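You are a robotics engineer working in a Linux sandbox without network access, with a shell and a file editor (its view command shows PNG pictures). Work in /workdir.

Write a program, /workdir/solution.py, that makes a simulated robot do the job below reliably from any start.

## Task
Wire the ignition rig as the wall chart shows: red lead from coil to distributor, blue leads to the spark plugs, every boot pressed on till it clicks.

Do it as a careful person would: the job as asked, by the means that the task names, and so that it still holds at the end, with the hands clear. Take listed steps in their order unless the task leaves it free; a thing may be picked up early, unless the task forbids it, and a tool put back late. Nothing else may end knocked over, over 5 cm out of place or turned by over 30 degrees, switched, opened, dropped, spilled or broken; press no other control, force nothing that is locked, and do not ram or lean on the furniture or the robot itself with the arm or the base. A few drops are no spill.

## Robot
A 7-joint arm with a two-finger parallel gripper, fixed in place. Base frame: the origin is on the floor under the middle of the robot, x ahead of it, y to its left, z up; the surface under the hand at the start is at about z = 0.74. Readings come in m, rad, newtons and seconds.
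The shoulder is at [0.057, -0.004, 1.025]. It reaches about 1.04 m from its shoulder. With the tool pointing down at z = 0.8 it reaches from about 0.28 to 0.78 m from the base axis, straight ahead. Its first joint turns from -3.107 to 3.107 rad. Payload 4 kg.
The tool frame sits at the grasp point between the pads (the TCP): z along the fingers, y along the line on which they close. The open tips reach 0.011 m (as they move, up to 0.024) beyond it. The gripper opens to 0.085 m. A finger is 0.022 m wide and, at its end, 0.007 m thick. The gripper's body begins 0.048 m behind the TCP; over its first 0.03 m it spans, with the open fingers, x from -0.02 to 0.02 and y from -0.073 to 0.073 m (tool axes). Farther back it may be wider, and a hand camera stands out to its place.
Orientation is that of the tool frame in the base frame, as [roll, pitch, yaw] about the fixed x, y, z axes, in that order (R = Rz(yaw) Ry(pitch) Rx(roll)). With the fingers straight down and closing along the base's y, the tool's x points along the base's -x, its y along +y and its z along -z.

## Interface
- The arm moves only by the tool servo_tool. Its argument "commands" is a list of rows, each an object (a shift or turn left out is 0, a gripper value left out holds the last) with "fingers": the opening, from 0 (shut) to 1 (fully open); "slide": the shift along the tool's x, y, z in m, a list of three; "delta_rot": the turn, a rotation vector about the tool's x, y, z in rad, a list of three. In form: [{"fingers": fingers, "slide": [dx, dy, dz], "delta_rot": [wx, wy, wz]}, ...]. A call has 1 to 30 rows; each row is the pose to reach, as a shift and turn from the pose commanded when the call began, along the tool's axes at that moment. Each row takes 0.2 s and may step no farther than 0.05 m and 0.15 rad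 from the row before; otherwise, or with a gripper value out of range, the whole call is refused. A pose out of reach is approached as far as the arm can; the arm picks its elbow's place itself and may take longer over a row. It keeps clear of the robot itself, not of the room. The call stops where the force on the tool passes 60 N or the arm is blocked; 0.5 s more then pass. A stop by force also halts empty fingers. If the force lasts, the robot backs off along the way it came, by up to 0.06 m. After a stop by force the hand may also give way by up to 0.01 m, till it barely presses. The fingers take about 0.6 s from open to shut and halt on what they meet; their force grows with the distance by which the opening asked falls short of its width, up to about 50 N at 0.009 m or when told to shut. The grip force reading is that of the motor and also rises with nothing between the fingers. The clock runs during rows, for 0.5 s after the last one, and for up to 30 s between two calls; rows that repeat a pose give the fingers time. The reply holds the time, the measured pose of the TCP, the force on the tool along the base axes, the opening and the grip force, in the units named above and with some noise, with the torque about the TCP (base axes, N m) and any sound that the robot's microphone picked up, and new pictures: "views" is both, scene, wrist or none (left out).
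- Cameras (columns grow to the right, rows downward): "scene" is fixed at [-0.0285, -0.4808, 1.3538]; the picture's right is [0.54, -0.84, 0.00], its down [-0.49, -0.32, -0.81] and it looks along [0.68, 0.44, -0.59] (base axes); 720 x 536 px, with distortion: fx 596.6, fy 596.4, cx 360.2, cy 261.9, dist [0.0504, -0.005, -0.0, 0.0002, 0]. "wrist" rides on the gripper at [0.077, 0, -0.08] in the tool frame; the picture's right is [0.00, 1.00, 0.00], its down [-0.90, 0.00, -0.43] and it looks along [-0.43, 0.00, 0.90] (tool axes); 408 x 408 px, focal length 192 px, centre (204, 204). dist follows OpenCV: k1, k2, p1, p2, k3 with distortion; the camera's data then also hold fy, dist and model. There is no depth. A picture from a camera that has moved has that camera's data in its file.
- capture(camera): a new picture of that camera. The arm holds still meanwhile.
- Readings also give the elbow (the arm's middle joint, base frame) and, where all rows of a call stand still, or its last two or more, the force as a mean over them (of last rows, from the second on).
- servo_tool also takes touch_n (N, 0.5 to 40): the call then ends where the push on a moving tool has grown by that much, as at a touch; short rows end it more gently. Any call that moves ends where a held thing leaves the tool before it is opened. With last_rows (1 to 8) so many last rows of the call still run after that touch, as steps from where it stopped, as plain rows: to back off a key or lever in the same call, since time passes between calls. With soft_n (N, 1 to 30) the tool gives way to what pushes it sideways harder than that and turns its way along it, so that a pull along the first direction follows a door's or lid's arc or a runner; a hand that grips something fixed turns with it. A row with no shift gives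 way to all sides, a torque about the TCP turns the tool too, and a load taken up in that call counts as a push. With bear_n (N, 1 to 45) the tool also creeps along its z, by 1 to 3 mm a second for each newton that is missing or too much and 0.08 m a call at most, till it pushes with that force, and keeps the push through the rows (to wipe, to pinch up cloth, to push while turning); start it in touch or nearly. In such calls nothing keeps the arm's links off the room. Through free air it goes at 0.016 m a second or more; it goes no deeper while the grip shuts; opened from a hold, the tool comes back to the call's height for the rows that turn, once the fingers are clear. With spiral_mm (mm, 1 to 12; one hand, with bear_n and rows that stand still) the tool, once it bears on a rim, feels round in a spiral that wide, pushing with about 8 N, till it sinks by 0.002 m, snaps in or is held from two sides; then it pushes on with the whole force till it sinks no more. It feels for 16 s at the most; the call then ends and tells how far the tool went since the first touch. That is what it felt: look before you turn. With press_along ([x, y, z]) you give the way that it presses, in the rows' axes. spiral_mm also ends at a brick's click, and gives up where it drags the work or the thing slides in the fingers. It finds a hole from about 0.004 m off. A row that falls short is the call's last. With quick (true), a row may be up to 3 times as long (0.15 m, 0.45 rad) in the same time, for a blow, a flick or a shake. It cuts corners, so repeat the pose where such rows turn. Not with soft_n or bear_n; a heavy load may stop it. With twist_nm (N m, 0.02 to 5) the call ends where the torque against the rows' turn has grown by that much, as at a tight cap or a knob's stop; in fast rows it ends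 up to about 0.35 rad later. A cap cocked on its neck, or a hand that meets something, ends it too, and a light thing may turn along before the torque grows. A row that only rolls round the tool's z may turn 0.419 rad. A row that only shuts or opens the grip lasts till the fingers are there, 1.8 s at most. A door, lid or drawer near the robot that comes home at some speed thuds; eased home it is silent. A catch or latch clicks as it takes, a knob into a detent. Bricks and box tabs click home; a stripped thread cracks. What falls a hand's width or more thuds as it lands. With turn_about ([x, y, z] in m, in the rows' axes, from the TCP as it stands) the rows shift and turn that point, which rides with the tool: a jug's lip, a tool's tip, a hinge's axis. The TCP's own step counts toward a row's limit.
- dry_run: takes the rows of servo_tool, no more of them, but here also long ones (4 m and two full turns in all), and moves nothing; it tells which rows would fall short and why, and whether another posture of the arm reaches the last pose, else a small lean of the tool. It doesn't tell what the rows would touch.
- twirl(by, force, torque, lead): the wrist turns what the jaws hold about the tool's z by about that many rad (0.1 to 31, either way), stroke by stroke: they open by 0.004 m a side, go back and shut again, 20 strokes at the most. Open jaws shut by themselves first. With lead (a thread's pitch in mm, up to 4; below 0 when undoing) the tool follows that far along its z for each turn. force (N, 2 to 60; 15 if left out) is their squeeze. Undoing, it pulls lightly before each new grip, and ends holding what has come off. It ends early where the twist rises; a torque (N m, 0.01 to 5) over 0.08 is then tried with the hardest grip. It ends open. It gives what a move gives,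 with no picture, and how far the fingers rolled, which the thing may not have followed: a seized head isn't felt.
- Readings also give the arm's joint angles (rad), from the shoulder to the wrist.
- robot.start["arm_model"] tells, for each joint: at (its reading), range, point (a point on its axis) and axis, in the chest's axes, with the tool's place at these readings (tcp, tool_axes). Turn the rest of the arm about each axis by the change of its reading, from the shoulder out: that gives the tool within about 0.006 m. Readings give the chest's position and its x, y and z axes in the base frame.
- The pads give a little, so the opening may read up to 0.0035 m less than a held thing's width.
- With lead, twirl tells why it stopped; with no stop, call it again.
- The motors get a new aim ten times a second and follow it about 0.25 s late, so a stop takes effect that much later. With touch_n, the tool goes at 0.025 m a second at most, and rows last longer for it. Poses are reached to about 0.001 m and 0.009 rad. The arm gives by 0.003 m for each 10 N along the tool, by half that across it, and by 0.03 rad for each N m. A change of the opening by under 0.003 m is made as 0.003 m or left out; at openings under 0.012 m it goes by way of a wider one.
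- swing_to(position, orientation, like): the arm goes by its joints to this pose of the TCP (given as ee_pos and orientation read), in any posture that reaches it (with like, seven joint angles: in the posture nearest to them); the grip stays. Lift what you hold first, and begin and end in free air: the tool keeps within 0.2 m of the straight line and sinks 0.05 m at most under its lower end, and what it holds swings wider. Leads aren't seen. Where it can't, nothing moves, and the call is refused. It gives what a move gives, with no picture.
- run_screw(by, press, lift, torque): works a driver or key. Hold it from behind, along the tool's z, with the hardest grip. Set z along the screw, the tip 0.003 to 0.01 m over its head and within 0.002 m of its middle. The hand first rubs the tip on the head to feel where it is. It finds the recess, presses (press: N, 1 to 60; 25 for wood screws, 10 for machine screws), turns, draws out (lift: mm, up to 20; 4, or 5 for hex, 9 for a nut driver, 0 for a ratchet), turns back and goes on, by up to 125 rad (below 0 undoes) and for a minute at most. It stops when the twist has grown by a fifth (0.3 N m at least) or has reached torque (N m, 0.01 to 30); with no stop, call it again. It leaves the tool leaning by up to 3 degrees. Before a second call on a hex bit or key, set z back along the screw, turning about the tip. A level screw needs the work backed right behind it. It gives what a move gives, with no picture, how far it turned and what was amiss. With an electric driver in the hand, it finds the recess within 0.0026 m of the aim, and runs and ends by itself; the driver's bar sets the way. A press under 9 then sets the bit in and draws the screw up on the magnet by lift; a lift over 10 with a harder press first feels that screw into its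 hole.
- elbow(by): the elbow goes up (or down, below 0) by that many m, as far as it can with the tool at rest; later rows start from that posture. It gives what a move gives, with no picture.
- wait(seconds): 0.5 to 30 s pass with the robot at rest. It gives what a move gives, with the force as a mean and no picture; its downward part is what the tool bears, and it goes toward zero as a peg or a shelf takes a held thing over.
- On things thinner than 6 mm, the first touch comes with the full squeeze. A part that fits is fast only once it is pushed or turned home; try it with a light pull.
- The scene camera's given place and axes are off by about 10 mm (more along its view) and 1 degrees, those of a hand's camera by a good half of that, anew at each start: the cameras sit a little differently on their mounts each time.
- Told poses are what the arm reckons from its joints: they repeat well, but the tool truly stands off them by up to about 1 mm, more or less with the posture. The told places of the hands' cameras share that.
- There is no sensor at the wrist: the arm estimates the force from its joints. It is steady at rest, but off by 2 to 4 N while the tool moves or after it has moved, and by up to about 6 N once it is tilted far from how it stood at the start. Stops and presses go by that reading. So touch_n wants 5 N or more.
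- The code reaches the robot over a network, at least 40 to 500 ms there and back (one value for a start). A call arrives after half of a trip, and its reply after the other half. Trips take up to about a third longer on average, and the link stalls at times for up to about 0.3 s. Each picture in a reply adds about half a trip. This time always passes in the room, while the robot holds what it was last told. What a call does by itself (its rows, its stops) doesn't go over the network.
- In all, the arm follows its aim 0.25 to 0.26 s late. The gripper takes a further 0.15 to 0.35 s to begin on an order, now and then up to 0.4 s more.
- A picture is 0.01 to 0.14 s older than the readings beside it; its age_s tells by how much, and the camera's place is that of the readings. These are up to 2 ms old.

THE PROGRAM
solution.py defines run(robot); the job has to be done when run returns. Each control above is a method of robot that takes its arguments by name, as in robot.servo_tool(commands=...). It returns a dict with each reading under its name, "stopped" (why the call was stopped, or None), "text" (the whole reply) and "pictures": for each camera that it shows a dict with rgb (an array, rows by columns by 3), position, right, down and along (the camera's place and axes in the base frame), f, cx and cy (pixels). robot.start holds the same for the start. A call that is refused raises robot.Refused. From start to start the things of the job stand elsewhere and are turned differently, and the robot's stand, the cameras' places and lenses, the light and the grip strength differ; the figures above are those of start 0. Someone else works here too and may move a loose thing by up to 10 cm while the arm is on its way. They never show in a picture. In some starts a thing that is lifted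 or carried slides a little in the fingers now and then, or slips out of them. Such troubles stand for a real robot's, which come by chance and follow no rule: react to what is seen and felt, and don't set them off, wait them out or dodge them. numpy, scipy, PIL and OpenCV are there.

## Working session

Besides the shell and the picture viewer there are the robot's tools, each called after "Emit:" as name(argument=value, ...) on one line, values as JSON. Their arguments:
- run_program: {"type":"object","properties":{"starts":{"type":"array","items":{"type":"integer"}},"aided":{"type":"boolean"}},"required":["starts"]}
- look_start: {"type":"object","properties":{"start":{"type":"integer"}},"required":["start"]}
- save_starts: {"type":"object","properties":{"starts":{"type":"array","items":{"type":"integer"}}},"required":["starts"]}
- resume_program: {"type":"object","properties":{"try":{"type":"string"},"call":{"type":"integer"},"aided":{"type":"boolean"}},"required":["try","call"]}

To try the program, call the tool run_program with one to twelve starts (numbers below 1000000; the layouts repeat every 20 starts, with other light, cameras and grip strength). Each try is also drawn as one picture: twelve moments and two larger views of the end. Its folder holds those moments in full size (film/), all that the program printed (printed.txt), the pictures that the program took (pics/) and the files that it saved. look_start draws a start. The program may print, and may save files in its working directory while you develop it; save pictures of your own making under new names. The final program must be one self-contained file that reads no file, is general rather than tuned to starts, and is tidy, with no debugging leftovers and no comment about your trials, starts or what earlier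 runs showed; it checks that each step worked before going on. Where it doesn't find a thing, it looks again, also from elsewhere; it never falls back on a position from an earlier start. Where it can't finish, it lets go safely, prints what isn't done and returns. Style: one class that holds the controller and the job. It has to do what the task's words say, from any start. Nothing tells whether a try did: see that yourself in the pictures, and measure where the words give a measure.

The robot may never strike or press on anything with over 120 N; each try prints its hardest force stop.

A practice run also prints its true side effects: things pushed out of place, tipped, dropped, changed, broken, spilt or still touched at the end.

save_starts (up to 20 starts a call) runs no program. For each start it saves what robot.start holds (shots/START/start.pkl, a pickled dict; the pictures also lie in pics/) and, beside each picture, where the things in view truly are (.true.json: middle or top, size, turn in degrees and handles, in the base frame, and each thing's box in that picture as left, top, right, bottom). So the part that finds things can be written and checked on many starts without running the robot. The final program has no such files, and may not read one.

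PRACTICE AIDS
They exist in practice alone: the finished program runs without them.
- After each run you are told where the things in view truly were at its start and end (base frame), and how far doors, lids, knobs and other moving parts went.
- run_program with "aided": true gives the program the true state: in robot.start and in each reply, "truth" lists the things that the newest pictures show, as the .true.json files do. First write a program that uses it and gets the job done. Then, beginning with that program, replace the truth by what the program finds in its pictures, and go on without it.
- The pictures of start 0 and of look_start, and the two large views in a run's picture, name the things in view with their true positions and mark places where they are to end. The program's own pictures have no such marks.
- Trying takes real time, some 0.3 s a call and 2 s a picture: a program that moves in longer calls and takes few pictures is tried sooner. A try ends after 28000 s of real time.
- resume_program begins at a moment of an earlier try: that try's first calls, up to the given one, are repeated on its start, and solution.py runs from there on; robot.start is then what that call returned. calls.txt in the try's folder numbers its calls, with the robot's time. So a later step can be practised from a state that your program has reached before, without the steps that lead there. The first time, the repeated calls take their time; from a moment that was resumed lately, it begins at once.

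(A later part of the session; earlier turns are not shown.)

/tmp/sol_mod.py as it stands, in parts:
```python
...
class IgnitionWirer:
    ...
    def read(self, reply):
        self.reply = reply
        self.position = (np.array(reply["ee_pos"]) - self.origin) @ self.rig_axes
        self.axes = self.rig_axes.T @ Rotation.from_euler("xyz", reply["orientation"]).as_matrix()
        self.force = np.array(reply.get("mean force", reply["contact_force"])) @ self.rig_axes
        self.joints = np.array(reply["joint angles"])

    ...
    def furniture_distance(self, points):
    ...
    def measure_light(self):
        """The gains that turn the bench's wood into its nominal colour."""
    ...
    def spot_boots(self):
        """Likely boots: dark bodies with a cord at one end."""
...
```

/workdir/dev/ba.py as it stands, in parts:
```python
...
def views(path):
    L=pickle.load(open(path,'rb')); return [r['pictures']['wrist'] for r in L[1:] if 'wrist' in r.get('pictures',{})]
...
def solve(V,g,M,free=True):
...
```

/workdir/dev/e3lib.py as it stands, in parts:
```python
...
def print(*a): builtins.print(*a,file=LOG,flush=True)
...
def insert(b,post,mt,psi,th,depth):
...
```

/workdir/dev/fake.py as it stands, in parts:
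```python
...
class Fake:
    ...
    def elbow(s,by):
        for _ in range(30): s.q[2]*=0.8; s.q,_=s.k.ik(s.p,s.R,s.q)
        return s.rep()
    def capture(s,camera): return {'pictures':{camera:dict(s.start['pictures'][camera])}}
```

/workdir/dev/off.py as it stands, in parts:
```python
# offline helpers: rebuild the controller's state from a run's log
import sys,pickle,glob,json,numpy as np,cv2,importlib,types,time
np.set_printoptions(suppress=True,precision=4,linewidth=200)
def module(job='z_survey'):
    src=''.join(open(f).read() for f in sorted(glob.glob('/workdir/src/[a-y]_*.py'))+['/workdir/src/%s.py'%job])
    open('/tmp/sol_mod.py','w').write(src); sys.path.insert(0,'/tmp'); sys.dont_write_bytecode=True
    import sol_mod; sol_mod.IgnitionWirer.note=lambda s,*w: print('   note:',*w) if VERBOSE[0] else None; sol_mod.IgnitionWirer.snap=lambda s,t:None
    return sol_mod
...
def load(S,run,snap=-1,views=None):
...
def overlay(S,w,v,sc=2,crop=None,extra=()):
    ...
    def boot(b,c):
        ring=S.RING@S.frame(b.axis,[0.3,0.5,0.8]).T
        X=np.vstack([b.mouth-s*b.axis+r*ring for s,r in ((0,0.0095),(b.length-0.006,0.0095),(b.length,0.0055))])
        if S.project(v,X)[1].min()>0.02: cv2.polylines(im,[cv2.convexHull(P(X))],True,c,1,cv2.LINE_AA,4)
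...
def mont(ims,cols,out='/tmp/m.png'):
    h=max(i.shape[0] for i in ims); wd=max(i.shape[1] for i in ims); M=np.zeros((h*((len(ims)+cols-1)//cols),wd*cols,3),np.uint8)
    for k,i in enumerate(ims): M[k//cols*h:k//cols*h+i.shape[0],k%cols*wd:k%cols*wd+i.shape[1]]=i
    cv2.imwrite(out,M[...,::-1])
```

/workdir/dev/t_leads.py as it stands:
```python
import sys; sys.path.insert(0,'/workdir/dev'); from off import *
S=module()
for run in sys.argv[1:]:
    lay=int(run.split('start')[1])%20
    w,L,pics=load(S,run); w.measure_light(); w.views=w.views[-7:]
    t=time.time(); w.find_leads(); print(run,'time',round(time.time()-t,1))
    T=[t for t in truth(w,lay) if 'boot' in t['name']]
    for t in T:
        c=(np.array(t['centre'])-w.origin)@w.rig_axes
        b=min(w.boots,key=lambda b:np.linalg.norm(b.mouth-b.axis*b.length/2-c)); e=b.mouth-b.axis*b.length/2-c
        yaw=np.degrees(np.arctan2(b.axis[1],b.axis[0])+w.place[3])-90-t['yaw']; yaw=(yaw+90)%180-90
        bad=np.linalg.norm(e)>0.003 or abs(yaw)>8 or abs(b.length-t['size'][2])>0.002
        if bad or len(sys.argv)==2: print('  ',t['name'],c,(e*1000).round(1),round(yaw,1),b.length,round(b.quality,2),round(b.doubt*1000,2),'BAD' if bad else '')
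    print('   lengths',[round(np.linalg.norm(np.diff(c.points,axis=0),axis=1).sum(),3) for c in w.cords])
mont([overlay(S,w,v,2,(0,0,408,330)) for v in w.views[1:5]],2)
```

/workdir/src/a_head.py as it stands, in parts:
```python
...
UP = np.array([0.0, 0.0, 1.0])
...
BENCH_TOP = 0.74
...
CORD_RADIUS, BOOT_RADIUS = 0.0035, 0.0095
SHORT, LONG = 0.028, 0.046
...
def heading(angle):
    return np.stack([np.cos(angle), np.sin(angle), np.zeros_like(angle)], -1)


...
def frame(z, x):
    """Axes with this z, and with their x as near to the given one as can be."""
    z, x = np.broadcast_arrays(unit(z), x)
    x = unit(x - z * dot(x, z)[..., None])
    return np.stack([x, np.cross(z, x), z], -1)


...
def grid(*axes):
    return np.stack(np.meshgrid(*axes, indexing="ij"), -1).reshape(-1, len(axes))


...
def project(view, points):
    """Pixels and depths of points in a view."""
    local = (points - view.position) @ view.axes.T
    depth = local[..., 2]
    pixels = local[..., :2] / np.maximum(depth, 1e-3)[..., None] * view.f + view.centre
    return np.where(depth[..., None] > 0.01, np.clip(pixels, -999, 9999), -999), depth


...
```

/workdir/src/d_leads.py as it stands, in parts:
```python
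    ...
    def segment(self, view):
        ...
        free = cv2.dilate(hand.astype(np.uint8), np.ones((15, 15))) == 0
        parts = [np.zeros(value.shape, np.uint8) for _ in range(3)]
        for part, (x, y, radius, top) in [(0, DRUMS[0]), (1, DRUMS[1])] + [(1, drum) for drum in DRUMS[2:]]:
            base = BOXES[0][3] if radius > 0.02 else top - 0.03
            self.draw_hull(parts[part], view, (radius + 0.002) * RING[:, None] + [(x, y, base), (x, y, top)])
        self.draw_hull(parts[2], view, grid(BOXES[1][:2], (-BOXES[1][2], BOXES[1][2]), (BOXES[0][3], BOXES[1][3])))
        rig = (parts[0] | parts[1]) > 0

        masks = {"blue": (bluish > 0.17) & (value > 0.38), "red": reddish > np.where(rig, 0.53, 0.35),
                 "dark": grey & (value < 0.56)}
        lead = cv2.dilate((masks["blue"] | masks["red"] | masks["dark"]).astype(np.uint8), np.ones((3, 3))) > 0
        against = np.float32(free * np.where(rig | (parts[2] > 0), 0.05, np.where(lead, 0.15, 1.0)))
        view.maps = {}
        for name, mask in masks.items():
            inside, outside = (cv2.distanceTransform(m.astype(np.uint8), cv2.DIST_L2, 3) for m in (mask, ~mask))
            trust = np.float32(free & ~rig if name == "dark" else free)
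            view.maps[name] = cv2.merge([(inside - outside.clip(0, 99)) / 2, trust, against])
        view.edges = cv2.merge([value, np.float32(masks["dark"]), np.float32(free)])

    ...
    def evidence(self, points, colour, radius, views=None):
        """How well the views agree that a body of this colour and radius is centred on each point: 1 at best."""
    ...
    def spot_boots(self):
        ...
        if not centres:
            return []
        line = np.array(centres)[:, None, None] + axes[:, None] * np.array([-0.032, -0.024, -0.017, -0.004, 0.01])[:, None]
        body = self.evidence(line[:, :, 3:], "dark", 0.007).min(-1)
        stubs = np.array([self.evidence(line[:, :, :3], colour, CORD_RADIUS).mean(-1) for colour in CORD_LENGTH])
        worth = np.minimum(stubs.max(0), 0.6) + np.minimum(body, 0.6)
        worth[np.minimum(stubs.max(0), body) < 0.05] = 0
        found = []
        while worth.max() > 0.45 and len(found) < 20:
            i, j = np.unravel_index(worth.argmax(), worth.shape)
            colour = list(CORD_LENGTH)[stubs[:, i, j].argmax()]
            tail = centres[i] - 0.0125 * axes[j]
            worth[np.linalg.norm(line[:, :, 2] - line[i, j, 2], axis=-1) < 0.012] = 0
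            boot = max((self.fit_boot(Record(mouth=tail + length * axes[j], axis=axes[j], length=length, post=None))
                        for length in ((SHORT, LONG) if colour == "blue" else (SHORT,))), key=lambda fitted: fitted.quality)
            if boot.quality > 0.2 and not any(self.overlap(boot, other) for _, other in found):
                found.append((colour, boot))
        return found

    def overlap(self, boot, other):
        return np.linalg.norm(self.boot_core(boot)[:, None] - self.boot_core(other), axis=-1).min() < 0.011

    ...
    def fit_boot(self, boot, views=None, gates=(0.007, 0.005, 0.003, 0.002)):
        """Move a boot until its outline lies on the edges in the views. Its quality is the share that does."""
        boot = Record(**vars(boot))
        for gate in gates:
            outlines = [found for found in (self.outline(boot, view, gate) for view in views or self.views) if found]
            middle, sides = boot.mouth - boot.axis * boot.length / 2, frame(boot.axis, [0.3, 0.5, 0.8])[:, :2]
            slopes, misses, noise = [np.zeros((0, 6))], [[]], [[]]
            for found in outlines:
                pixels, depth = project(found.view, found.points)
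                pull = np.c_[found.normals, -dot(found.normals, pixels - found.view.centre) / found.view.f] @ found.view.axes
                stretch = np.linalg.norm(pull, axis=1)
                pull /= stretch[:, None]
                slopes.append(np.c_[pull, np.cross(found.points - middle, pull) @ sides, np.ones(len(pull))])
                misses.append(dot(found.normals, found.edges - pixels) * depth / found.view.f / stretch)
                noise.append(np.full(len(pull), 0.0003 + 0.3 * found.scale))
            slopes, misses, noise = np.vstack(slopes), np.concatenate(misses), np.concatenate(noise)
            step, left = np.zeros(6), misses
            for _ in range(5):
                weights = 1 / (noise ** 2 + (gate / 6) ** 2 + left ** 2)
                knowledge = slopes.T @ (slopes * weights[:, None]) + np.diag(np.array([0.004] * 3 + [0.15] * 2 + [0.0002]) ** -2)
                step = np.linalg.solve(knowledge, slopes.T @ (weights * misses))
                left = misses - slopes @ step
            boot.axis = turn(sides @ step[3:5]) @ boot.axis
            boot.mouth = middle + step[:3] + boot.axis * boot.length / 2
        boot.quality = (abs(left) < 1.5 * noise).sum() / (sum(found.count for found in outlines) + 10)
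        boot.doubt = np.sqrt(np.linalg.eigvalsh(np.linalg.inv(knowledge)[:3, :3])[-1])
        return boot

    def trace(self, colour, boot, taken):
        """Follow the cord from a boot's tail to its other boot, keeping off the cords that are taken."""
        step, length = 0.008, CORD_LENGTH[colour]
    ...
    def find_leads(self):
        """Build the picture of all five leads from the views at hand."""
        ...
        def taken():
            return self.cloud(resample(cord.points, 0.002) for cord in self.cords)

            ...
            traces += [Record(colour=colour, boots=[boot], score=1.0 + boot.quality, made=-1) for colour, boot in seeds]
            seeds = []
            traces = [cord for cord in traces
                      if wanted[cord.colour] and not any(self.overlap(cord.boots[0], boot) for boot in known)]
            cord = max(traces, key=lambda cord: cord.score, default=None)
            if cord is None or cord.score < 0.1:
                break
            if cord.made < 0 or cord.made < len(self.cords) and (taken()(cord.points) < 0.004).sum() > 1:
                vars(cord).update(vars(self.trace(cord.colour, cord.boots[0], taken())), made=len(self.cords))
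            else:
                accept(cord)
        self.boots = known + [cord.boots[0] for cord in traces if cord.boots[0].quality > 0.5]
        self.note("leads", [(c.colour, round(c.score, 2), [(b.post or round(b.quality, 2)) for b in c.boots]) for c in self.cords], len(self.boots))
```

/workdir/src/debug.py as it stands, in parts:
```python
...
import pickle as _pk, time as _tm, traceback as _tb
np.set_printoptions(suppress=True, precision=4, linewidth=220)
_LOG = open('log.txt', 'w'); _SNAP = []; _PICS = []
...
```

View /tmp/m.png

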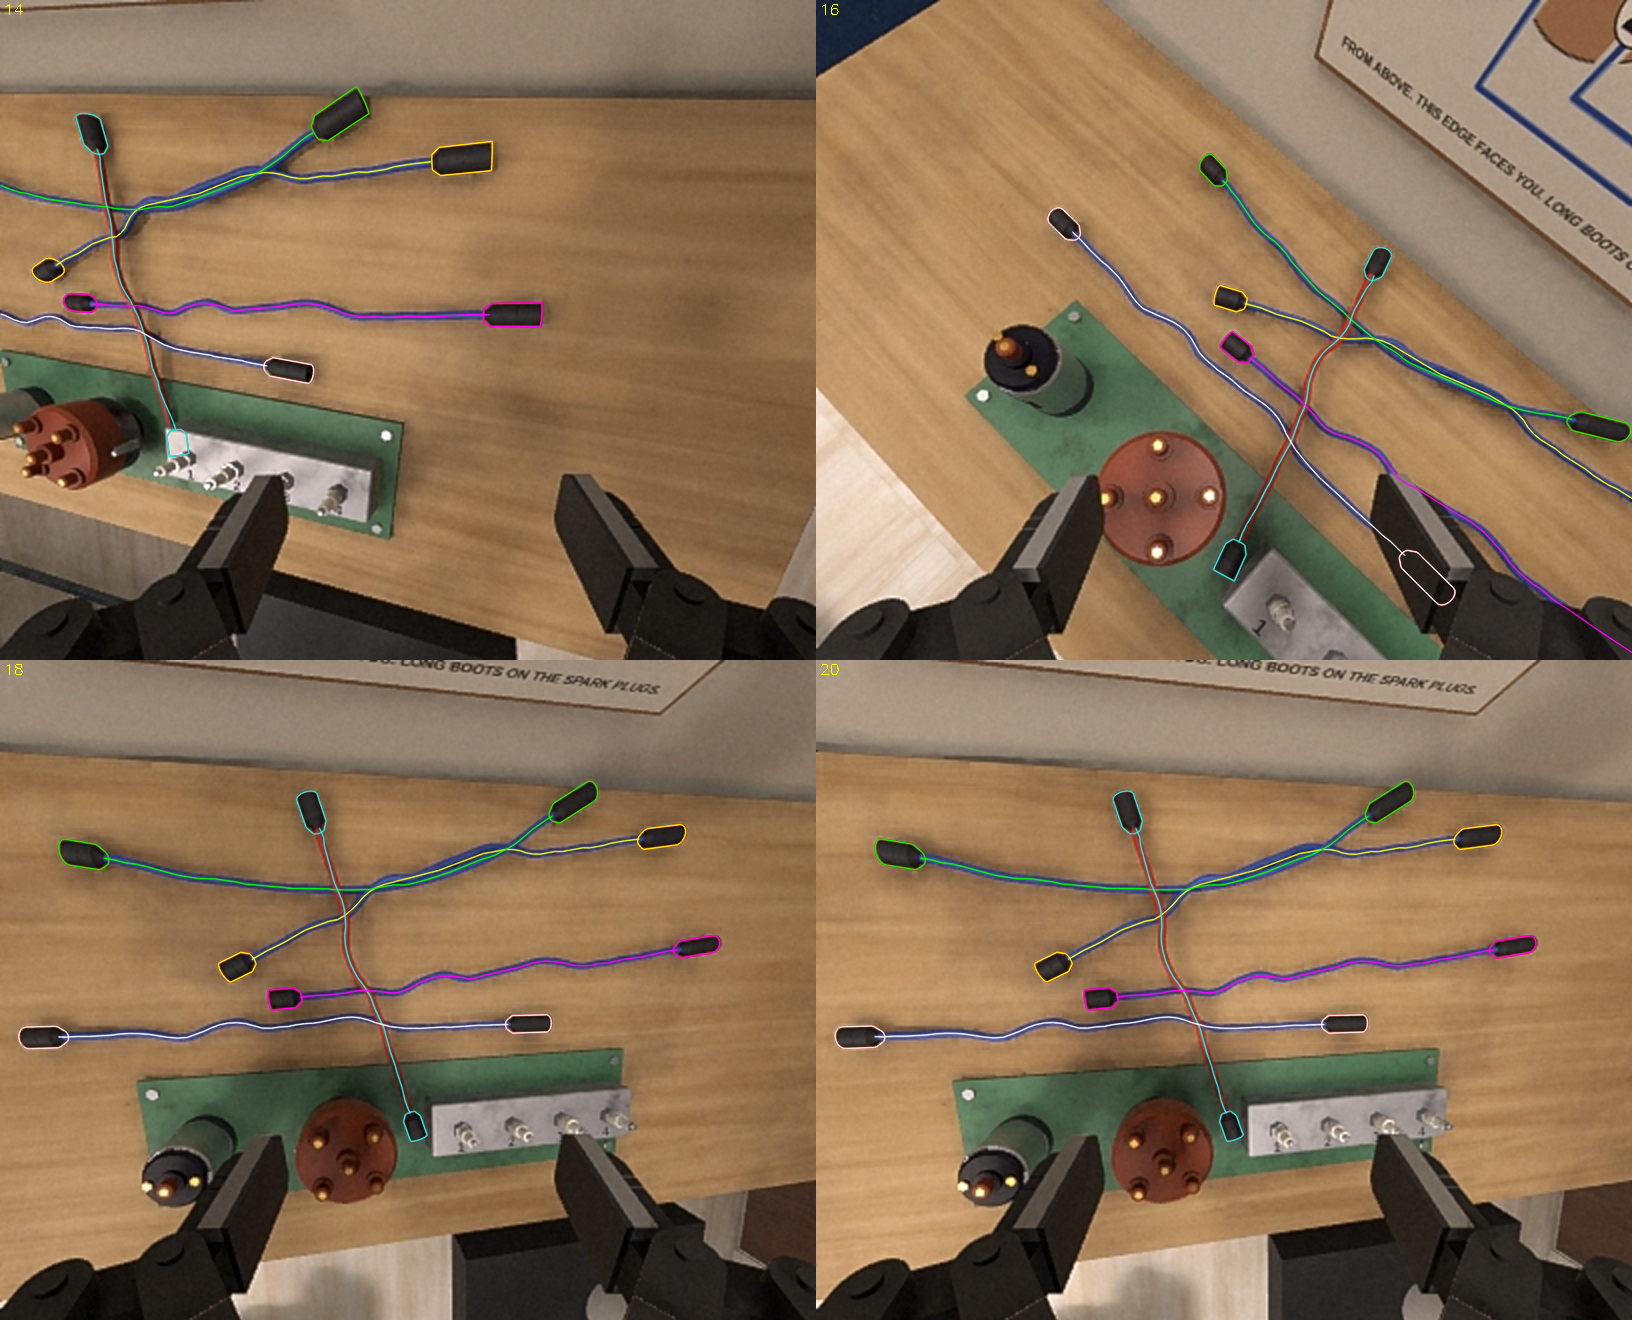

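```bash
cd /workdir && sed -i 's/^import sys,pickle/import numpy as _n; _n.set_printoptions(legacy="1.25")\nimport sys,pickle/' dev/off.py && sed -i 's/^np.set_printoptions(suppress=True, precision=4, linewidth=220)/np.set_printoptions(suppress=True, precision=4, linewidth=220, legacy="1.25")/' src/debug.py && python3 dev/t_leads.py 006_start{0,1,2,4,5,6} 007_start{7,9,13,3}
```

```text
   note: leads [('red', 0.75, [0.59, 0.63]), ('blue', 0.74, [0.82, 0.69]), ('blue', 0.72, [0.87, 0.79]), ('blue', 0.71, [0.71, 0.6]), ('blue', 0.7, [0.86, 0.72])] 10
006_start0 time 2.8
   lengths [0.288, 0.424, 0.432, 0.424, 0.432]
   note: leads [('blue', 0.74, [0.59, 0.75]), ('blue', 0.72, [0.58, 0.74]), ('red', 0.7, [0.66, 0.59]), ('blue', 0.63, [0.73, 0.69]), ('blue', 0.62, [0.35, 0.3])] 10
006_start1 time 2.7
   blue lead short boot [-0.2928  0.1096  0.7482] [82.8 27.   0.5] 0.6 0.028 0.69 0.2 BAD
   blue lead long boot [0.1642 0.1098 0.7482] [83.2 43.8 -1.2] 2.0 0.046 0.73 0.22 BAD
   blue lead short boot [-0.186   0.2059  0.7482] [0.3 0.5 2.3] 10.3 0.028 0.58 0.27 BAD
   lengths [0.424, 0.432, 0.288, 0.432, 0.432]
   note: leads [('red', 0.76, [0.65, 0.75]), ('blue', 0.75, [0.77, 0.75]), ('blue', 0.72, [0.71, 0.7]), ('blue', 0.69, [0.82, 0.73]), ('blue', 0.63, [0.29, 0.05])] 10
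006_start2 time 2.5
   red lead short boot [0.1548 0.2848 0.748 ] [-2.6  0.1 -2.2] -5.9 0.028 0.75 0.41 BAD
   blue lead short boot [-0.329   0.1496  0.748 ] [14.8 20.3  0.6] 14.6 0.028 0.71 0.3 BAD
   blue lead long boot [ 0.049  -0.0835  0.75  ] [174.3 195.5  -1.9] 56.0 0.046 0.82 0.23 BAD
   lengths [0.288, 0.432, 0.432, 0.432, 0.432]
   note: leads [('blue', 0.74, [0.8, 0.67]), ('red', 0.73, [0.46, 0.63]), ('blue', 0.71, [0.76, 0.68]), ('blue', 0.71, [0.7, 0.7]), ('blue', 0.61, [0.25, 0.04])] 10
006_start4 time 2.6
   red lead short boot [-0.2441  0.2643  0.7486] [-3.9 -1.2 -1.2] -6.2 0.028 0.46 0.41 BAD
   blue lead short boot [-0.3187  0.1246  0.7486] [66.7 32.  -1.1] 23.2 0.028 0.67 0.34 BAD
   blue lead long boot [0.1362 0.1007 0.7486] [124.2  31.6  -0.5] -7.1 0.046 0.76 0.18 BAD
   blue lead short boot [-0.1439  0.3219  0.7496] [-1.  -0.8 -0.3] 9.0 0.028 0.68 0.23 BAD
   lengths [0.424, 0.288, 0.432, 0.432, 0.432]
   note: leads [('blue', 0.68, [0.85, 0.75]), ('blue', 0.66, [0.74, 0.78]), ('blue', 0.63, [0.8, 0.71]), ('blue', 0.62, [0.71, 0.65]), ('red', 0.45, [0.59, 0.25])] 10
006_start5 time 2.7
   red lead short boot [ 0.2845 -0.0822  0.7698] [1.4 0.6 3.8] 58.7 0.028 0.59 3.44 BAD
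   red lead short boot [0.0554 0.1158 0.7538] [21.5 61.5 -6.3] 58.9 0.046 0.78 0.2 BAD
   blue lead long boot [0.1254 0.1098 0.7488] [-3.  -0.9 -2.3] 1.9 0.046 0.65 0.33 BAD
   lengths [0.432, 0.424, 0.424, 0.424, 0.288]
   note: leads [('blue', 0.68, [0.73, 0.74]), ('blue', 0.67, [0.77, 0.44]), ('red', 0.67, [0.7, 0.37]), ('blue', 0.65, [0.72, 0.62]), ('blue', 0.56, [0.69, 0.66])] 10
006_start6 time 1.9
   red lead short boot [-0.2804  0.2806  0.7486] [-2.1 -1.8  1.6] -6.1 0.028 0.37 0.4 BAD
   blue lead long boot [0.1757 0.2527 0.7486] [-2.1  0.2 -2.6] -1.9 0.046 0.73 0.44 BAD
   lengths [0.424, 0.432, 0.28, 0.424, 0.432]
   note: leads [('red', 0.74, [0.65, 0.55]), ('blue', 0.64, [0.49, 0.68]), ('blue', 0.57, [0.76, 0.75]), ('blue', 0.56, [0.66, 0.75]), ('blue', 0.52, [0.25, 0.23])] 10
007_start7 time 3.1
   blue lead short boot [-0.1824  0.1428  0.7489] [-111.5  -10.3   -1. ] -0.8 0.028 0.75 0.42 BAD
   blue lead long boot [0.2746 0.1247 0.7489] [93.3 38.4 -1.7] -2.4 0.046 0.68 0.33 BAD
   blue lead short boot [-0.0683  0.2888  0.7499] [ 0.2 -0.4  0.1] 13.5 0.028 0.49 0.24 BAD
   lengths [0.288, 0.432, 0.432, 0.424, 0.432]
   note: leads [('red', 0.8, [0.61, 0.68]), ('blue', 0.73, [0.81, 0.79]), ('blue', 0.7, [0.75, 0.83]), ('blue', 0.7, [0.83, 0.79]), ('blue', 0.66, [0.77, 0.83])] 10
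007_start9 time 2.9
   blue lead short boot [-0.1594  0.2406  0.7499] [ 0.4 -0.3 -1.1] 11.5 0.028 0.79 0.21 BAD
   lengths [0.28, 0.44, 0.432, 0.432, 0.432]
   note: leads [('red', 0.79, [0.46, 0.56]), ('blue', 0.65, [0.6, 0.63]), ('blue', 0.54, [0.24, 0.17]), ('blue', 0.53, [0.25, 0.35]), ('blue', 0.53, [0.22, 0.37])] 10
007_start13 time 2.7
   red lead short boot [-0.1316  0.2772  0.7487] [-3.2 -0.2 -3.7] 4.9 0.028 0.46 0.42 BAD
   blue lead short boot [-0.3038  0.0901  0.7487] [128.5 104.9  -0.9] 6.6 0.028 0.6 0.47 BAD
   blue lead long boot [0.1523 0.1027 0.7487] [ 21.6 145.4  -1.6] -13.6 0.028 0.56 0.27 BAD
   blue lead short boot [-0.117   0.1463  0.7487] [-58.3  48.7  -0.9] 10.6 0.028 0.6 0.47 BAD
   blue lead long boot [0.3397 0.127  0.7487] [-59.7 121.4  -1.8] 8.6 0.046 0.63 0.32 BAD
   blue lead short boot [-0.2575  0.276   0.7487] [ 82.1 -80.9  -0.9] 14.6 0.028 0.6 0.47 BAD
   blue lead long boot [0.1864 0.1733 0.7487] [-12.4  74.7  -1.6] 1.4 0.028 0.56 0.27 BAD
   lengths [0.288, 0.424, 0.424, 0.424, 0.432]
   note: leads [('red', 0.79, [0.57, 0.54]), ('blue', 0.7, [0.64, 0.65]), ('blue', 0.67, [0.58, 0.77]), ('blue', 0.67, [0.66, 0.74]), ('blue', 0.6, [0.64, 0.77])] 10
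007_start3 time 2.5
   red lead short boot [-0.2226  0.2018  0.7488] [-3.8  0.1 -3. ] -1.9 0.028 0.54 0.46 BAD
   red lead short boot [0.083  0.2422 0.7488] [ 0.4  1.4 -2.8] 6.0 0.028 0.57 0.4 BAD
   blue lead short boot [-0.1251  0.1493  0.7488] [-3.2  0.4 -1. ] 2.3 0.028 0.58 0.41 BAD
   blue lead long boot [0.1875 0.1614 0.7488] [-1.3  0.2 -2.9] 0.7 0.046 0.65 0.3 BAD
   blue lead short boot [-0.1814  0.2838  0.7488] [-3.6  1.3 -3.9] -1.9 0.028 0.66 0.41 BAD
   lengths [0.288, 0.432, 0.432, 0.432, 0.432]
```

```bash
cd /workdir && cat > /tmp/t2.py <<'E'
import sys; sys.path.insert(0,'/workdir/dev'); from off import *
S=module(); VERBOSE[0]=False
w,L,pics=load(S,'007_start13'); w.measure_light(); w.views=w.views[-7:]
seeds=w.spot_boots()
for c,b in seeds: print(c,b.mouth,b.axis,b.length,round(b.quality,2))
w.cords=[]; w.boots=[b for c,b in seeds]
ims=[overlay(S,w,v,2,(0,0,408,300)) for v in w.views[1:7:3]]
for v in w.views[1:7:3]:
    m=np.stack([v.maps[k][...,0]>0 for k in ('red','dark','blue')],-1)*200+(1-v.maps['blue'][...,2:3])*55
    ims.append(m.astype(np.uint8)[:600])
mont(ims,2)
E
python3 /tmp/t2.py
```

```text
blue [0.3456 0.1267 0.7519] [ 0.9974 -0.0308  0.0651] 0.028 0.66
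blue [0.303  0.2514 0.7452] [ 0.9905  0.1234 -0.0609] 0.046 0.65
red [0.1888 0.2493 0.7399] [ 0.8666  0.0749 -0.4934] 0.028 0.63
blue [-0.2728  0.278   0.7458] [-0.9817  0.1606 -0.1025] 0.028 0.64
blue [-0.1889  0.193   0.7508] [-0.9676 -0.1445  0.2068] 0.028 0.6
blue [0.1588 0.1024 0.7485] [ 0.9968  0.0334 -0.072 ] 0.028 0.68
blue [0.207  0.1678 0.7489] [ 0.9761 -0.2171  0.0065] 0.046 0.68
red [-0.1486  0.2771  0.7478] [-0.9796  0.0034  0.2011] 0.028 0.46
blue [-0.1327  0.1455  0.7476] [-0.9997  0.0098  0.0231] 0.028 0.66
blue [-0.3198  0.0886  0.747 ] [-0.9985 -0.0156 -0.0519] 0.028 0.65
blue [-0.6145 -0.0678  0.8207] [-0.5853 -0.7385 -0.3346] 0.028 0.24
blue [-0.6333 -0.0733  0.8298] [ 0.8843 -0.4663 -0.0247] 0.028 0.22
blue [-0.5504 -0.0524  0.8288] [ 0.9425 -0.3256 -0.0756] 0.028 0.24
blue [-0.6398 -0.0752  0.8174] [ 0.9092 -0.4011 -0.112 ] 0.028 0.25
blue [-0.5872  0.2305  0.8798] [ 0.4725 -0.8789  0.0653] 0.046 0.25
```

View /tmp/m.png

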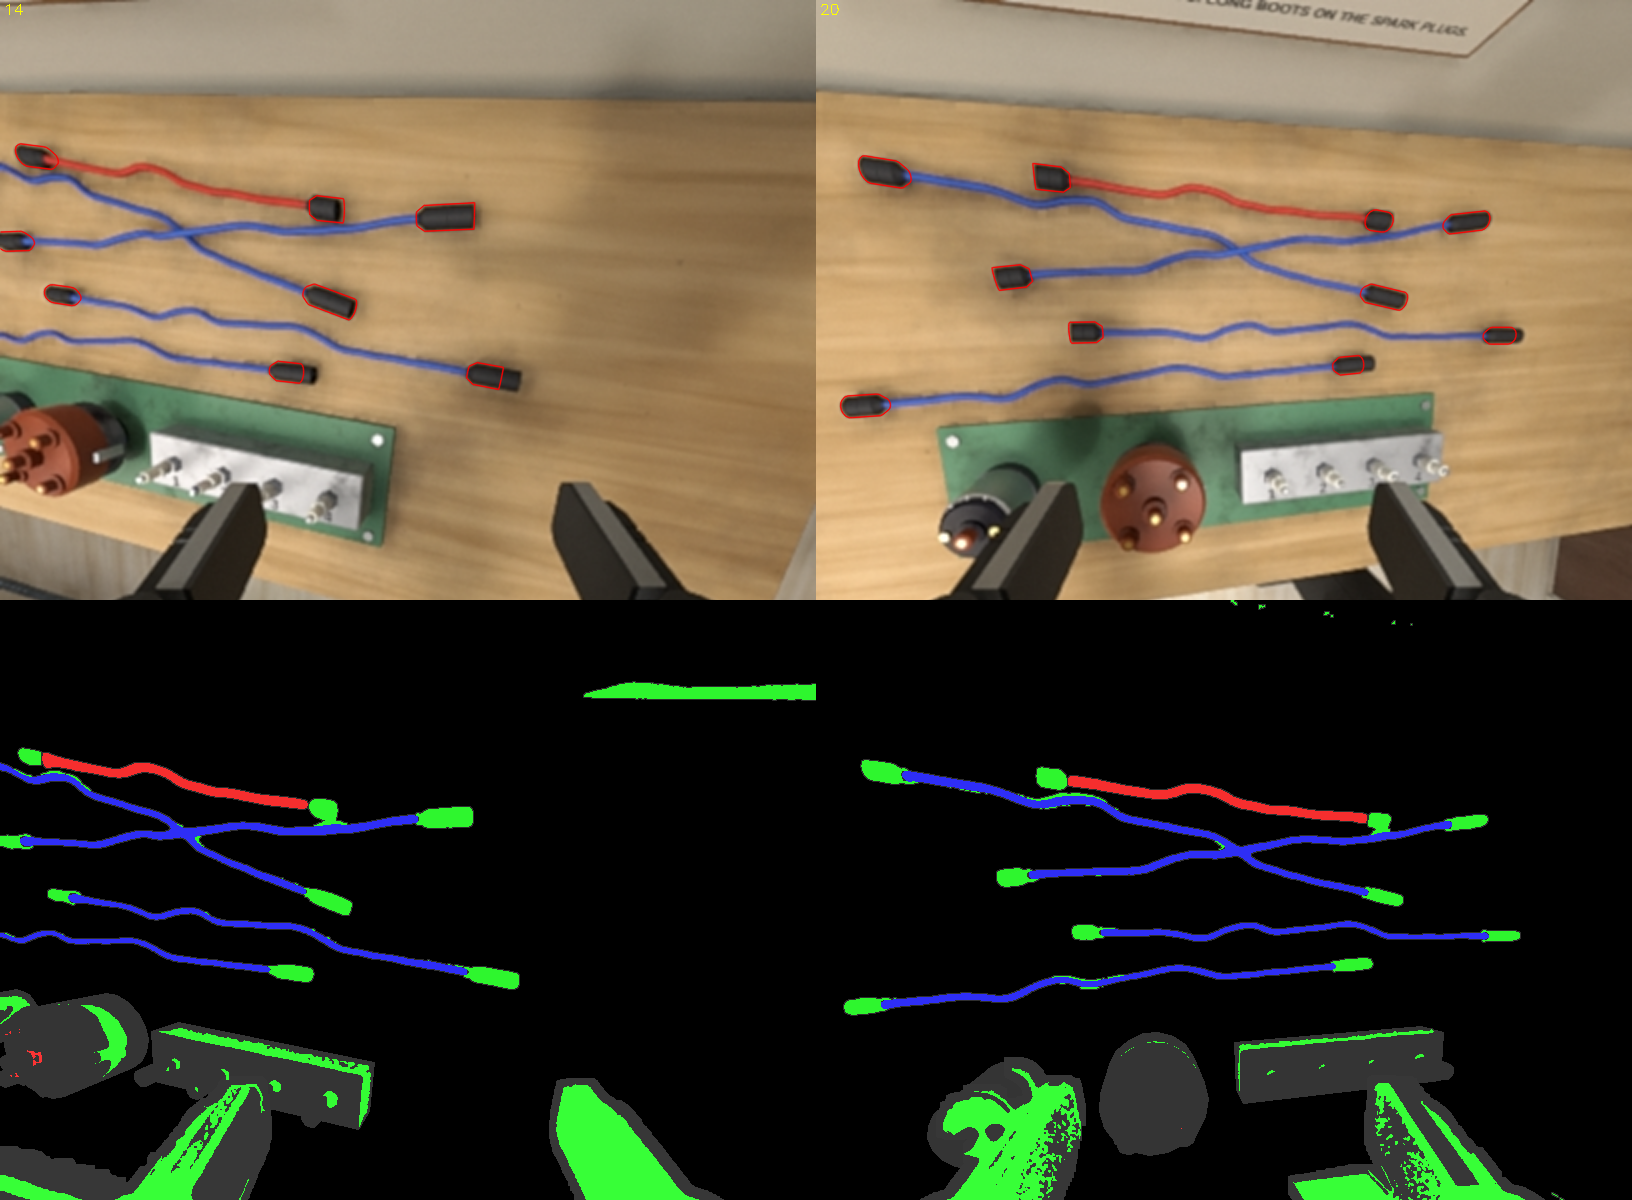

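```bash
cd /workdir && python3 - <<'E'
p='/workdir/src/d_leads.py'; s=open(p).read()
s=s.replace('''"dark": grey & (value < 0.56)}''','''"dark": (warm < np.interp(value, (0.3, 0.55), (0.22, 0.29))) & (greenish < 0.1) & (bluish < 0.2) & (value < 0.62)}''')
s=s.replace('''view.edges = cv2.merge([value, np.float32(masks["dark"]), np.float32(free)])''','''view.edges = cv2.merge([value, cv2.dilate(np.float32(masks["dark"]), np.ones((3, 3))), np.float32(free)])''')
s=s.replace('''            boot = max((self.fit_boot(Record(mouth=tail + length * axes[j], axis=axes[j], length=length, post=None))
                        for length in ((SHORT, LONG) if colour == "blue" else (SHORT,))), key=lambda fitted: fitted.quality)
            if boot.quality > 0.2 and not any(self.overlap(boot, other) for _, other in found):
                found.append((colour, boot))
        return found
''','''            boot = max((self.fit_boot(Record(mouth=tail + length * axes[j], axis=axes[j], length=length, post=None))
                        for length in ((SHORT, LONG) if colour == "blue" else (SHORT,))), key=lambda fitted: fitted.quality)
            if boot.quality > 0.3:
                found.append((colour, boot))
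        return found
''')
s=s.replace("while worth.max() > 0.45 and len(found) < 20:","for _ in range(30):\n            if worth.max() < 0.4:\n                break")
s=s.replace('''            step, left = np.zeros(6), misses
            for _ in range(5):
                weights = 1 / (noise ** 2 + (gate / 6) ** 2 + left ** 2)
                knowledge = slopes.T @ (slopes * weights[:, None]) + np.diag(np.array([0.004] * 3 + [0.15] * 2 + [0.0002]) ** -2)
                step = np.linalg.solve(knowledge, slopes.T @ (weights * misses))
                left = misses - slopes @ step
''','''            rims = boot.mouth - np.outer((0, boot.length - 0.006), boot.axis) - BOOT_RADIUS * frame(boot.axis, UP + 1e-6)[:, 0]
            lifts = np.c_[[UP, UP], np.cross(rims - middle, UP) @ sides, [0, 0]]
            sunk = np.where(rims[:, 1] > self.front, BENCH_TOP - 0.0005 - rims[:, 2], -1)
            step, left, resting = np.zeros(6), misses, sunk > 0
            for _ in range(5):
                weights = 1 / (noise ** 2 + (gate / 6) ** 2 + left ** 2)
                knowledge = slopes.T @ (slopes * weights[:, None]) + np.diag(np.array([0.004] * 3 + [0.15] * 2 + [0.0002]) ** -2)
                support = 1e9 * lifts.T * resting
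                step = np.linalg.solve(knowledge + support @ lifts, slopes.T @ (weights * misses) + support @ sunk)
                left, resting = misses - slopes @ step, sunk > lifts @ step
''')
s=s.replace('''        boot.quality = (abs(left) < 1.5 * noise).sum() / (sum(found.count for found in outlines) + 10)
        boot.doubt = np.sqrt(np.linalg.eigvalsh(np.linalg.inv(knowledge)[:3, :3])[-1])
''','''        boot.doubt = np.sqrt(np.linalg.eigvalsh(np.linalg.inv(knowledge)[:3, :3])[-1])
        boot.quality = (abs(left) < 1.5 * noise).sum() / (sum(found.count for found in outlines) + 10)
        *inside, beyond = self.evidence(boot.mouth + np.outer((-0.015, -0.007, 0.005), boot.axis), "dark", 0.005, views)
        boot.quality -= 0.4 * (max(beyond + 0.3, 0) + max(0.3 - min(inside), 0)) + 150 * max(boot.doubt - 0.0012, 0)
''')
s=s.replace('''                vars(cord).update(vars(self.trace(cord.colour, cord.boots[0], taken())), made=len(self.cords))
''','''                vars(cord).update(vars(self.trace(cord.colour, cord.boots[0], taken())), made=len(self.cords))
                cord.score -= max(0.0, 0.6 - cord.boots[0].quality)
''')
s=s.replace('''        self.boots = known + [cord.boots[0] for cord in traces if cord.boots[0].quality > 0.5]''','''        self.boots = known + [cord.boots[0] for cord in traces]''')
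open(p,'w').write(s)
E
sed -i 's/bad=np.linalg.norm(e)>0.003 or abs(yaw)>8/bad=np.linalg.norm(e)>0.004 or abs(yaw)>12/' dev/t_leads.py; python3 dev/t_leads.py 006_start{0,1,2,4,5,6} 007_start{7,9,11,13,3}
```

```text
   note: leads [('red', 0.76, [0.68, 0.66]), ('blue', 0.74, [0.79, 0.76]), ('blue', 0.73, [0.82, 0.93]), ('blue', 0.72, [0.63, 0.92]), ('blue', 0.71, [0.84, 0.63])] 10
006_start0 time 4.6
   lengths [0.288, 0.432, 0.424, 0.424, 0.424]
   note: leads [('blue', 0.74, [0.78, 0.73]), ('red', 0.72, [0.82, 0.65]), ('blue', 0.72, [0.81, 0.62]), ('blue', 0.64, [0.65, 0.78]), ('blue', 0.62, [0.59, 0.7])] 10
006_start1 time 3.3
   lengths [0.432, 0.288, 0.432, 0.432, 0.432]
   note: leads [('red', 0.78, [0.76, 0.59]), ('blue', 0.75, [0.65, 0.8]), ('blue', 0.72, [0.63, 0.75]), ('blue', 0.69, [0.86, 0.53]), ('blue', 0.49, [0.64, 0.66])] 10
006_start2 time 4.0
   lengths [0.288, 0.424, 0.424, 0.432, 0.432]
   note: leads [('blue', 0.75, [0.83, 0.53]), ('red', 0.72, [0.78, 0.41]), ('blue', 0.71, [0.77, 0.46]), ('blue', 0.7, [0.65, 0.63]), ('blue', 0.63, [0.71, 0.81])] 10
006_start4 time 3.0
   lengths [0.432, 0.288, 0.432, 0.432, 0.432]
   note: leads [('blue', 0.68, [0.61, 0.77]), ('blue', 0.66, [0.8, 0.74]), ('blue', 0.65, [0.73, 0.77]), ('blue', 0.62, [0.61, 0.77]), ('red', 0.34, [0.77, 0.1])] 10
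006_start5 time 3.0
   red lead short boot [ 0.2845 -0.0822  0.7698] [-1.2 -3.4 -3.2] 82.4 0.028 0.1 3.27 BAD
   red lead short boot [0.0554 0.1158 0.7538] [-0.  -0.4 -0.7] 20.8 0.028 0.77 0.15 BAD
   lengths [0.432, 0.432, 0.432, 0.432, 0.304]
   note: leads [('blue', 0.7, [0.87, 0.76]), ('red', 0.68, [0.73, 0.5]), ('blue', 0.67, [0.58, 0.3]), ('blue', 0.62, [0.57, 0.4]), ('blue', 0.58, [0.78, 0.71])] 10
006_start6 time 3.7
   lengths [0.432, 0.288, 0.432, 0.424, 0.432]
   note: leads [('red', 0.73, [0.78, 0.66]), ('blue', 0.63, [0.63, 0.79]), ('blue', 0.57, [0.9, 0.76]), ('blue', 0.57, [0.84, 0.83]), ('blue', 0.49, [0.77, 0.77])] 10
007_start7 time 3.1
   blue lead short boot [-0.0683  0.2888  0.7499] [-0.2 -0.3  0.8] 17.4 0.028 0.79 0.2 BAD
   lengths [0.288, 0.432, 0.424, 0.432, 0.432]
   note: leads [('red', 0.82, [0.74, 0.89]), ('blue', 0.74, [0.83, 0.88]), ('blue', 0.73, [0.75, 0.9]), ('blue', 0.72, [0.83, 0.72]), ('blue', 0.65, [0.81, 0.84])] 10
007_start9 time 4.5
   blue lead short boot [-0.1594  0.2406  0.7499] [ 0.1 -0.  -0.9] 12.3 0.028 0.83 0.2 BAD
   lengths [0.28, 0.432, 0.424, 0.432, 0.432]
   note: leads [('blue', 0.77, [0.9, 0.87]), ('blue', 0.75, [0.72, 0.88]), ('red', 0.75, [0.7, 0.41]), ('blue', 0.64, [0.88, 0.89]), ('blue', 0.64, [0.85, 0.8])] 10
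007_start11 time 4.9
   lengths [0.432, 0.424, 0.28, 0.432, 0.432]
   note: leads [('red', 0.79, [0.75, 0.67]), ('blue', 0.65, [0.78, 0.84]), ('blue', 0.5, [0.8, 0.86]), ('blue', 0.46, [0.72, 0.83]), ('blue', 0.27, [0.83, 0.77])] 10
007_start13 time 3.2
   lengths [0.288, 0.424, 0.432, 0.432, 0.432]
   note: leads [('red', 0.79, [0.79, 0.62]), ('blue', 0.7, [0.87, 0.78]), ('blue', 0.69, [0.79, 0.79]), ('blue', 0.69, [0.83, 0.78]), ('blue', 0.62, [0.87, 0.87])] 10
007_start3 time 3.4
   lengths [0.288, 0.424, 0.432, 0.432, 0.424]
```

```bash
cd /workdir && python3 - <<'E'
p='/workdir/src/d_leads.py'; s=open(p).read()
s=s.replace('''        masks = {"blue": (bluish > 0.17) & (value > 0.38), "red"''','''        faint = (cv2.morphologyEx(bluish, cv2.MORPH_TOPHAT, np.ones((15, 15))) > 0.3) & (bluish > 0.02) & (value > 0.58)
        masks = {"blue": (bluish > 0.17) & (value > 0.38) | faint, "red"''')
open(p,'w').write(s)
E
cat > /tmp/t3.py <<'E'
import sys; sys.path.insert(0,'/workdir/dev'); from off import *
S=module(); VERBOSE[0]=True
ims=[]
for run,c,yaw in (('007_start7',[-0.0683,0.2888,0.7499],-44),('007_start9',[-0.1594,0.2406,0.7499],-91),('006_start5',[0.0554,0.1158,0.7538],30),('006_start5',[0.2845,-0.0822,0.7698],-42)):
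    w,L,pics=load(S,run); w.measure_light(); w.find_leads(); c=np.array(c)
    a=S.heading(np.radians(yaw+90)-w.place[3]); b=min(w.boots,key=lambda b:np.linalg.norm(b.mouth-c)); a*=np.sign(a@b.axis)
    tb=S.Record(mouth=c+a*0.014,axis=a,length=0.028)
    vs=[v for v in w.views if (S.project(v,c)[0]>20).all() and (S.project(v,c)[0]<[388,240]).all()]
    vs.sort(key=lambda v:np.linalg.norm(v.position-c))
    for v in vs[:4]:
        p=S.project(v,c)[0].astype(int); ims.append(overlay(S,w,v,8,(p[0]-20,p[1]-20,p[0]+20,p[1]+20),[tb]))
    ims+= [np.zeros((10,10,3),np.uint8)]*(-len(ims)%4)
mont(ims,4)
E
python3 /tmp/t3.py
```

```text
   note: leads [('blue', 0.8, [0.83, 0.83]), ('blue', 0.8, [0.8, 0.79]), ('blue', 0.76, [0.79, 0.88]), ('red', 0.75, [0.7, 0.65])] 8
   note: leads [('red', 0.84, [0.73, 0.87]), ('blue', 0.84, [0.91, 0.78]), ('blue', 0.83, [0.91, 0.77]), ('blue', 0.83, [0.88, 0.88]), ('blue', 0.83, [0.88, 0.84])] 10
   note: leads [('blue', 0.81, [0.61, 0.86]), ('blue', 0.8, [0.82, 0.83]), ('blue', 0.77, [0.84, 0.84]), ('blue', 0.77, [0.68, 0.81]), ('red', 0.64, [0.78, 0.48])] 10
   note: leads [('blue', 0.81, [0.61, 0.86]), ('blue', 0.8, [0.82, 0.83]), ('blue', 0.77, [0.84, 0.84]), ('blue', 0.77, [0.68, 0.81]), ('red', 0.64, [0.78, 0.48])] 10
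```

View /tmp/m.png

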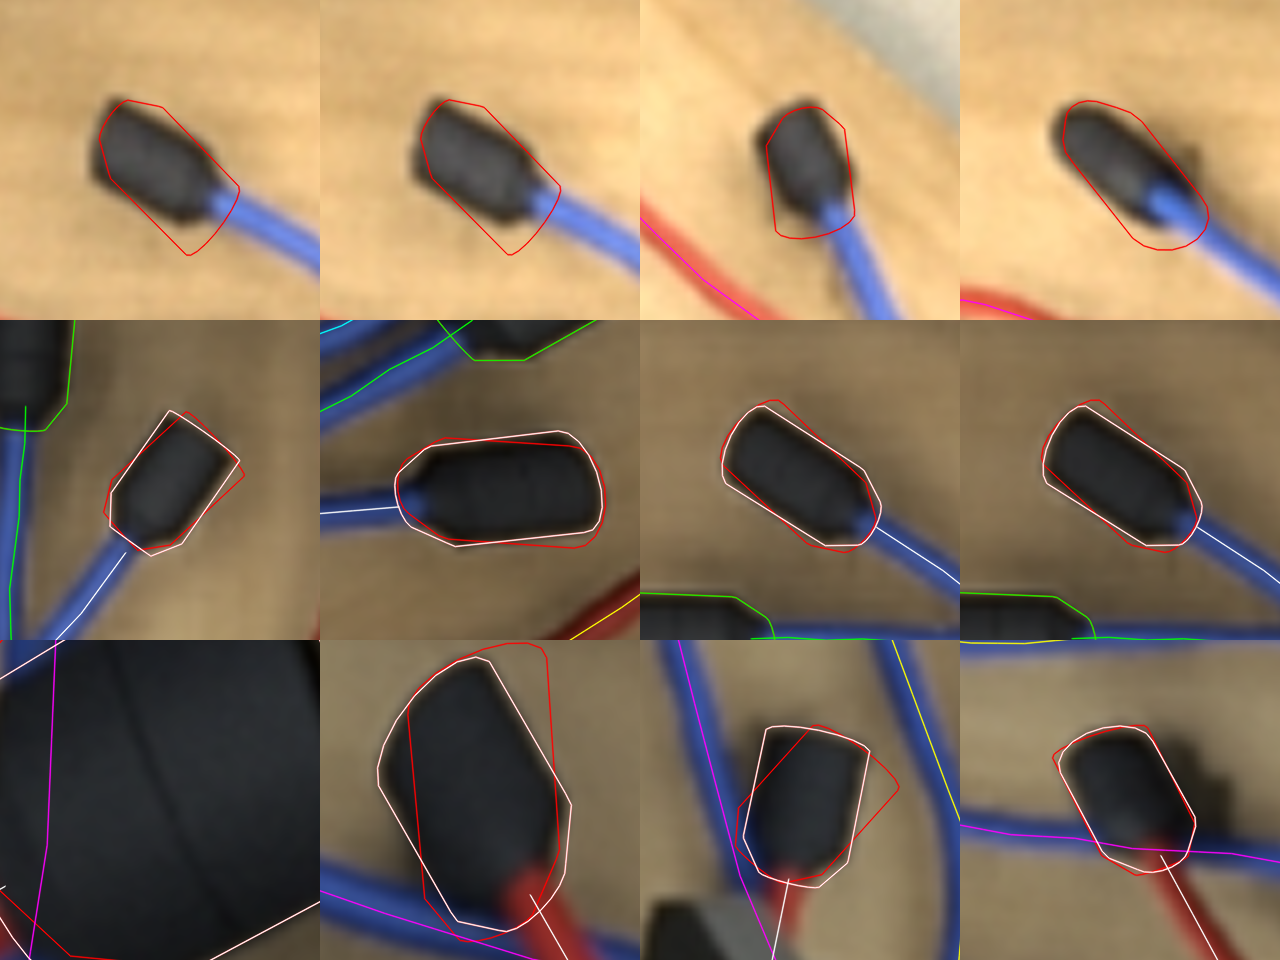

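```bash
cd /workdir && cat > /tmp/t2.py <<'E'
import sys; sys.path.insert(0,'/workdir/dev'); from off import *
S=module(); VERBOSE[0]=False
w,L,pics=load(S,'007_start7'); w.measure_light()
fb=w.fit_boot; cnt=[0]
def f(b,*a,**k):
    r=fb(b,*a,**k); print(r.mouth,r.length,round(r.quality,2),round(r.doubt*1e3,2)); return r
w.fit_boot=f
seeds=w.spot_boots()
points = S.grid(np.arange(-0.66, 0.72, 0.005), np.arange(w.front - 0.02, w.wall, 0.005), np.arange(0.7495, 0.9, 0.005))
for view in w.views: points = points[w.evidence(points, "dark", 0.007, [view]) > -0.4]
print(len(points)); worth = w.evidence(points, "dark", 0.007); keep = (worth > 0.25) & (w.furniture_distance(points) > 0.004); points=points[keep]; print(len(points))
from collections import Counter
print(Counter(map(tuple,np.round(points/0.05).astype(int))).most_common(15))
print(w.evidence(np.array([[-0.0683,0.2888,0.7499],[0.368,0.164,0.749]]),'dark',0.007))
E
python3 /tmp/t2.py | tail -50
```

```text
[0.1701 0.1022 0.7497] 0.028 0.26 0.2
[0.185  0.1015 0.749 ] 0.046 0.85 0.17
[-0.1962  0.1435  0.7492] 0.028 0.87 0.22
[-0.2156  0.1445  0.7496] 0.046 -0.41 0.55
[0.1291 0.1711 0.7493] 0.028 0.27 0.19
[0.1448 0.1719 0.749 ] 0.046 0.8 0.18
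[-0.3073  0.1331  0.749 ] 0.028 0.83 0.26
[-0.3261  0.134   0.749 ] 0.046 -0.35 0.63
[0.0609 0.2592 0.7494] 0.028 0.74 0.23
[-0.196   0.1412  0.7557] 0.028 0.79 0.24
[-0.2039  0.134   0.7747] 0.046 0.12 0.3
[-0.3057  0.1301  0.7588] 0.028 0.73 0.33
[-0.3268  0.1328  0.7561] 0.046 -0.56 0.84
[0.062  0.2569 0.7536] 0.028 0.7 0.22
213640
14928
[((1, -3, 17), 815), ((2, -3, 17), 803), ((6, -3, 16), 797), ((5, -3, 17), 763), ((2, -3, 16), 704), ((1, -3, 16), 679), ((6, -3, 17), 671), ((5, -3, 16), 574), ((7, -3, 16), 557), ((3, -3, 16), 525), ((3, -3, 17), 490), ((7, -3, 17), 470), ((2, -3, 18), 435), ((4, -3, 16), 408), ((3, -3, 18), 396)]
[0.767  0.7506]
```

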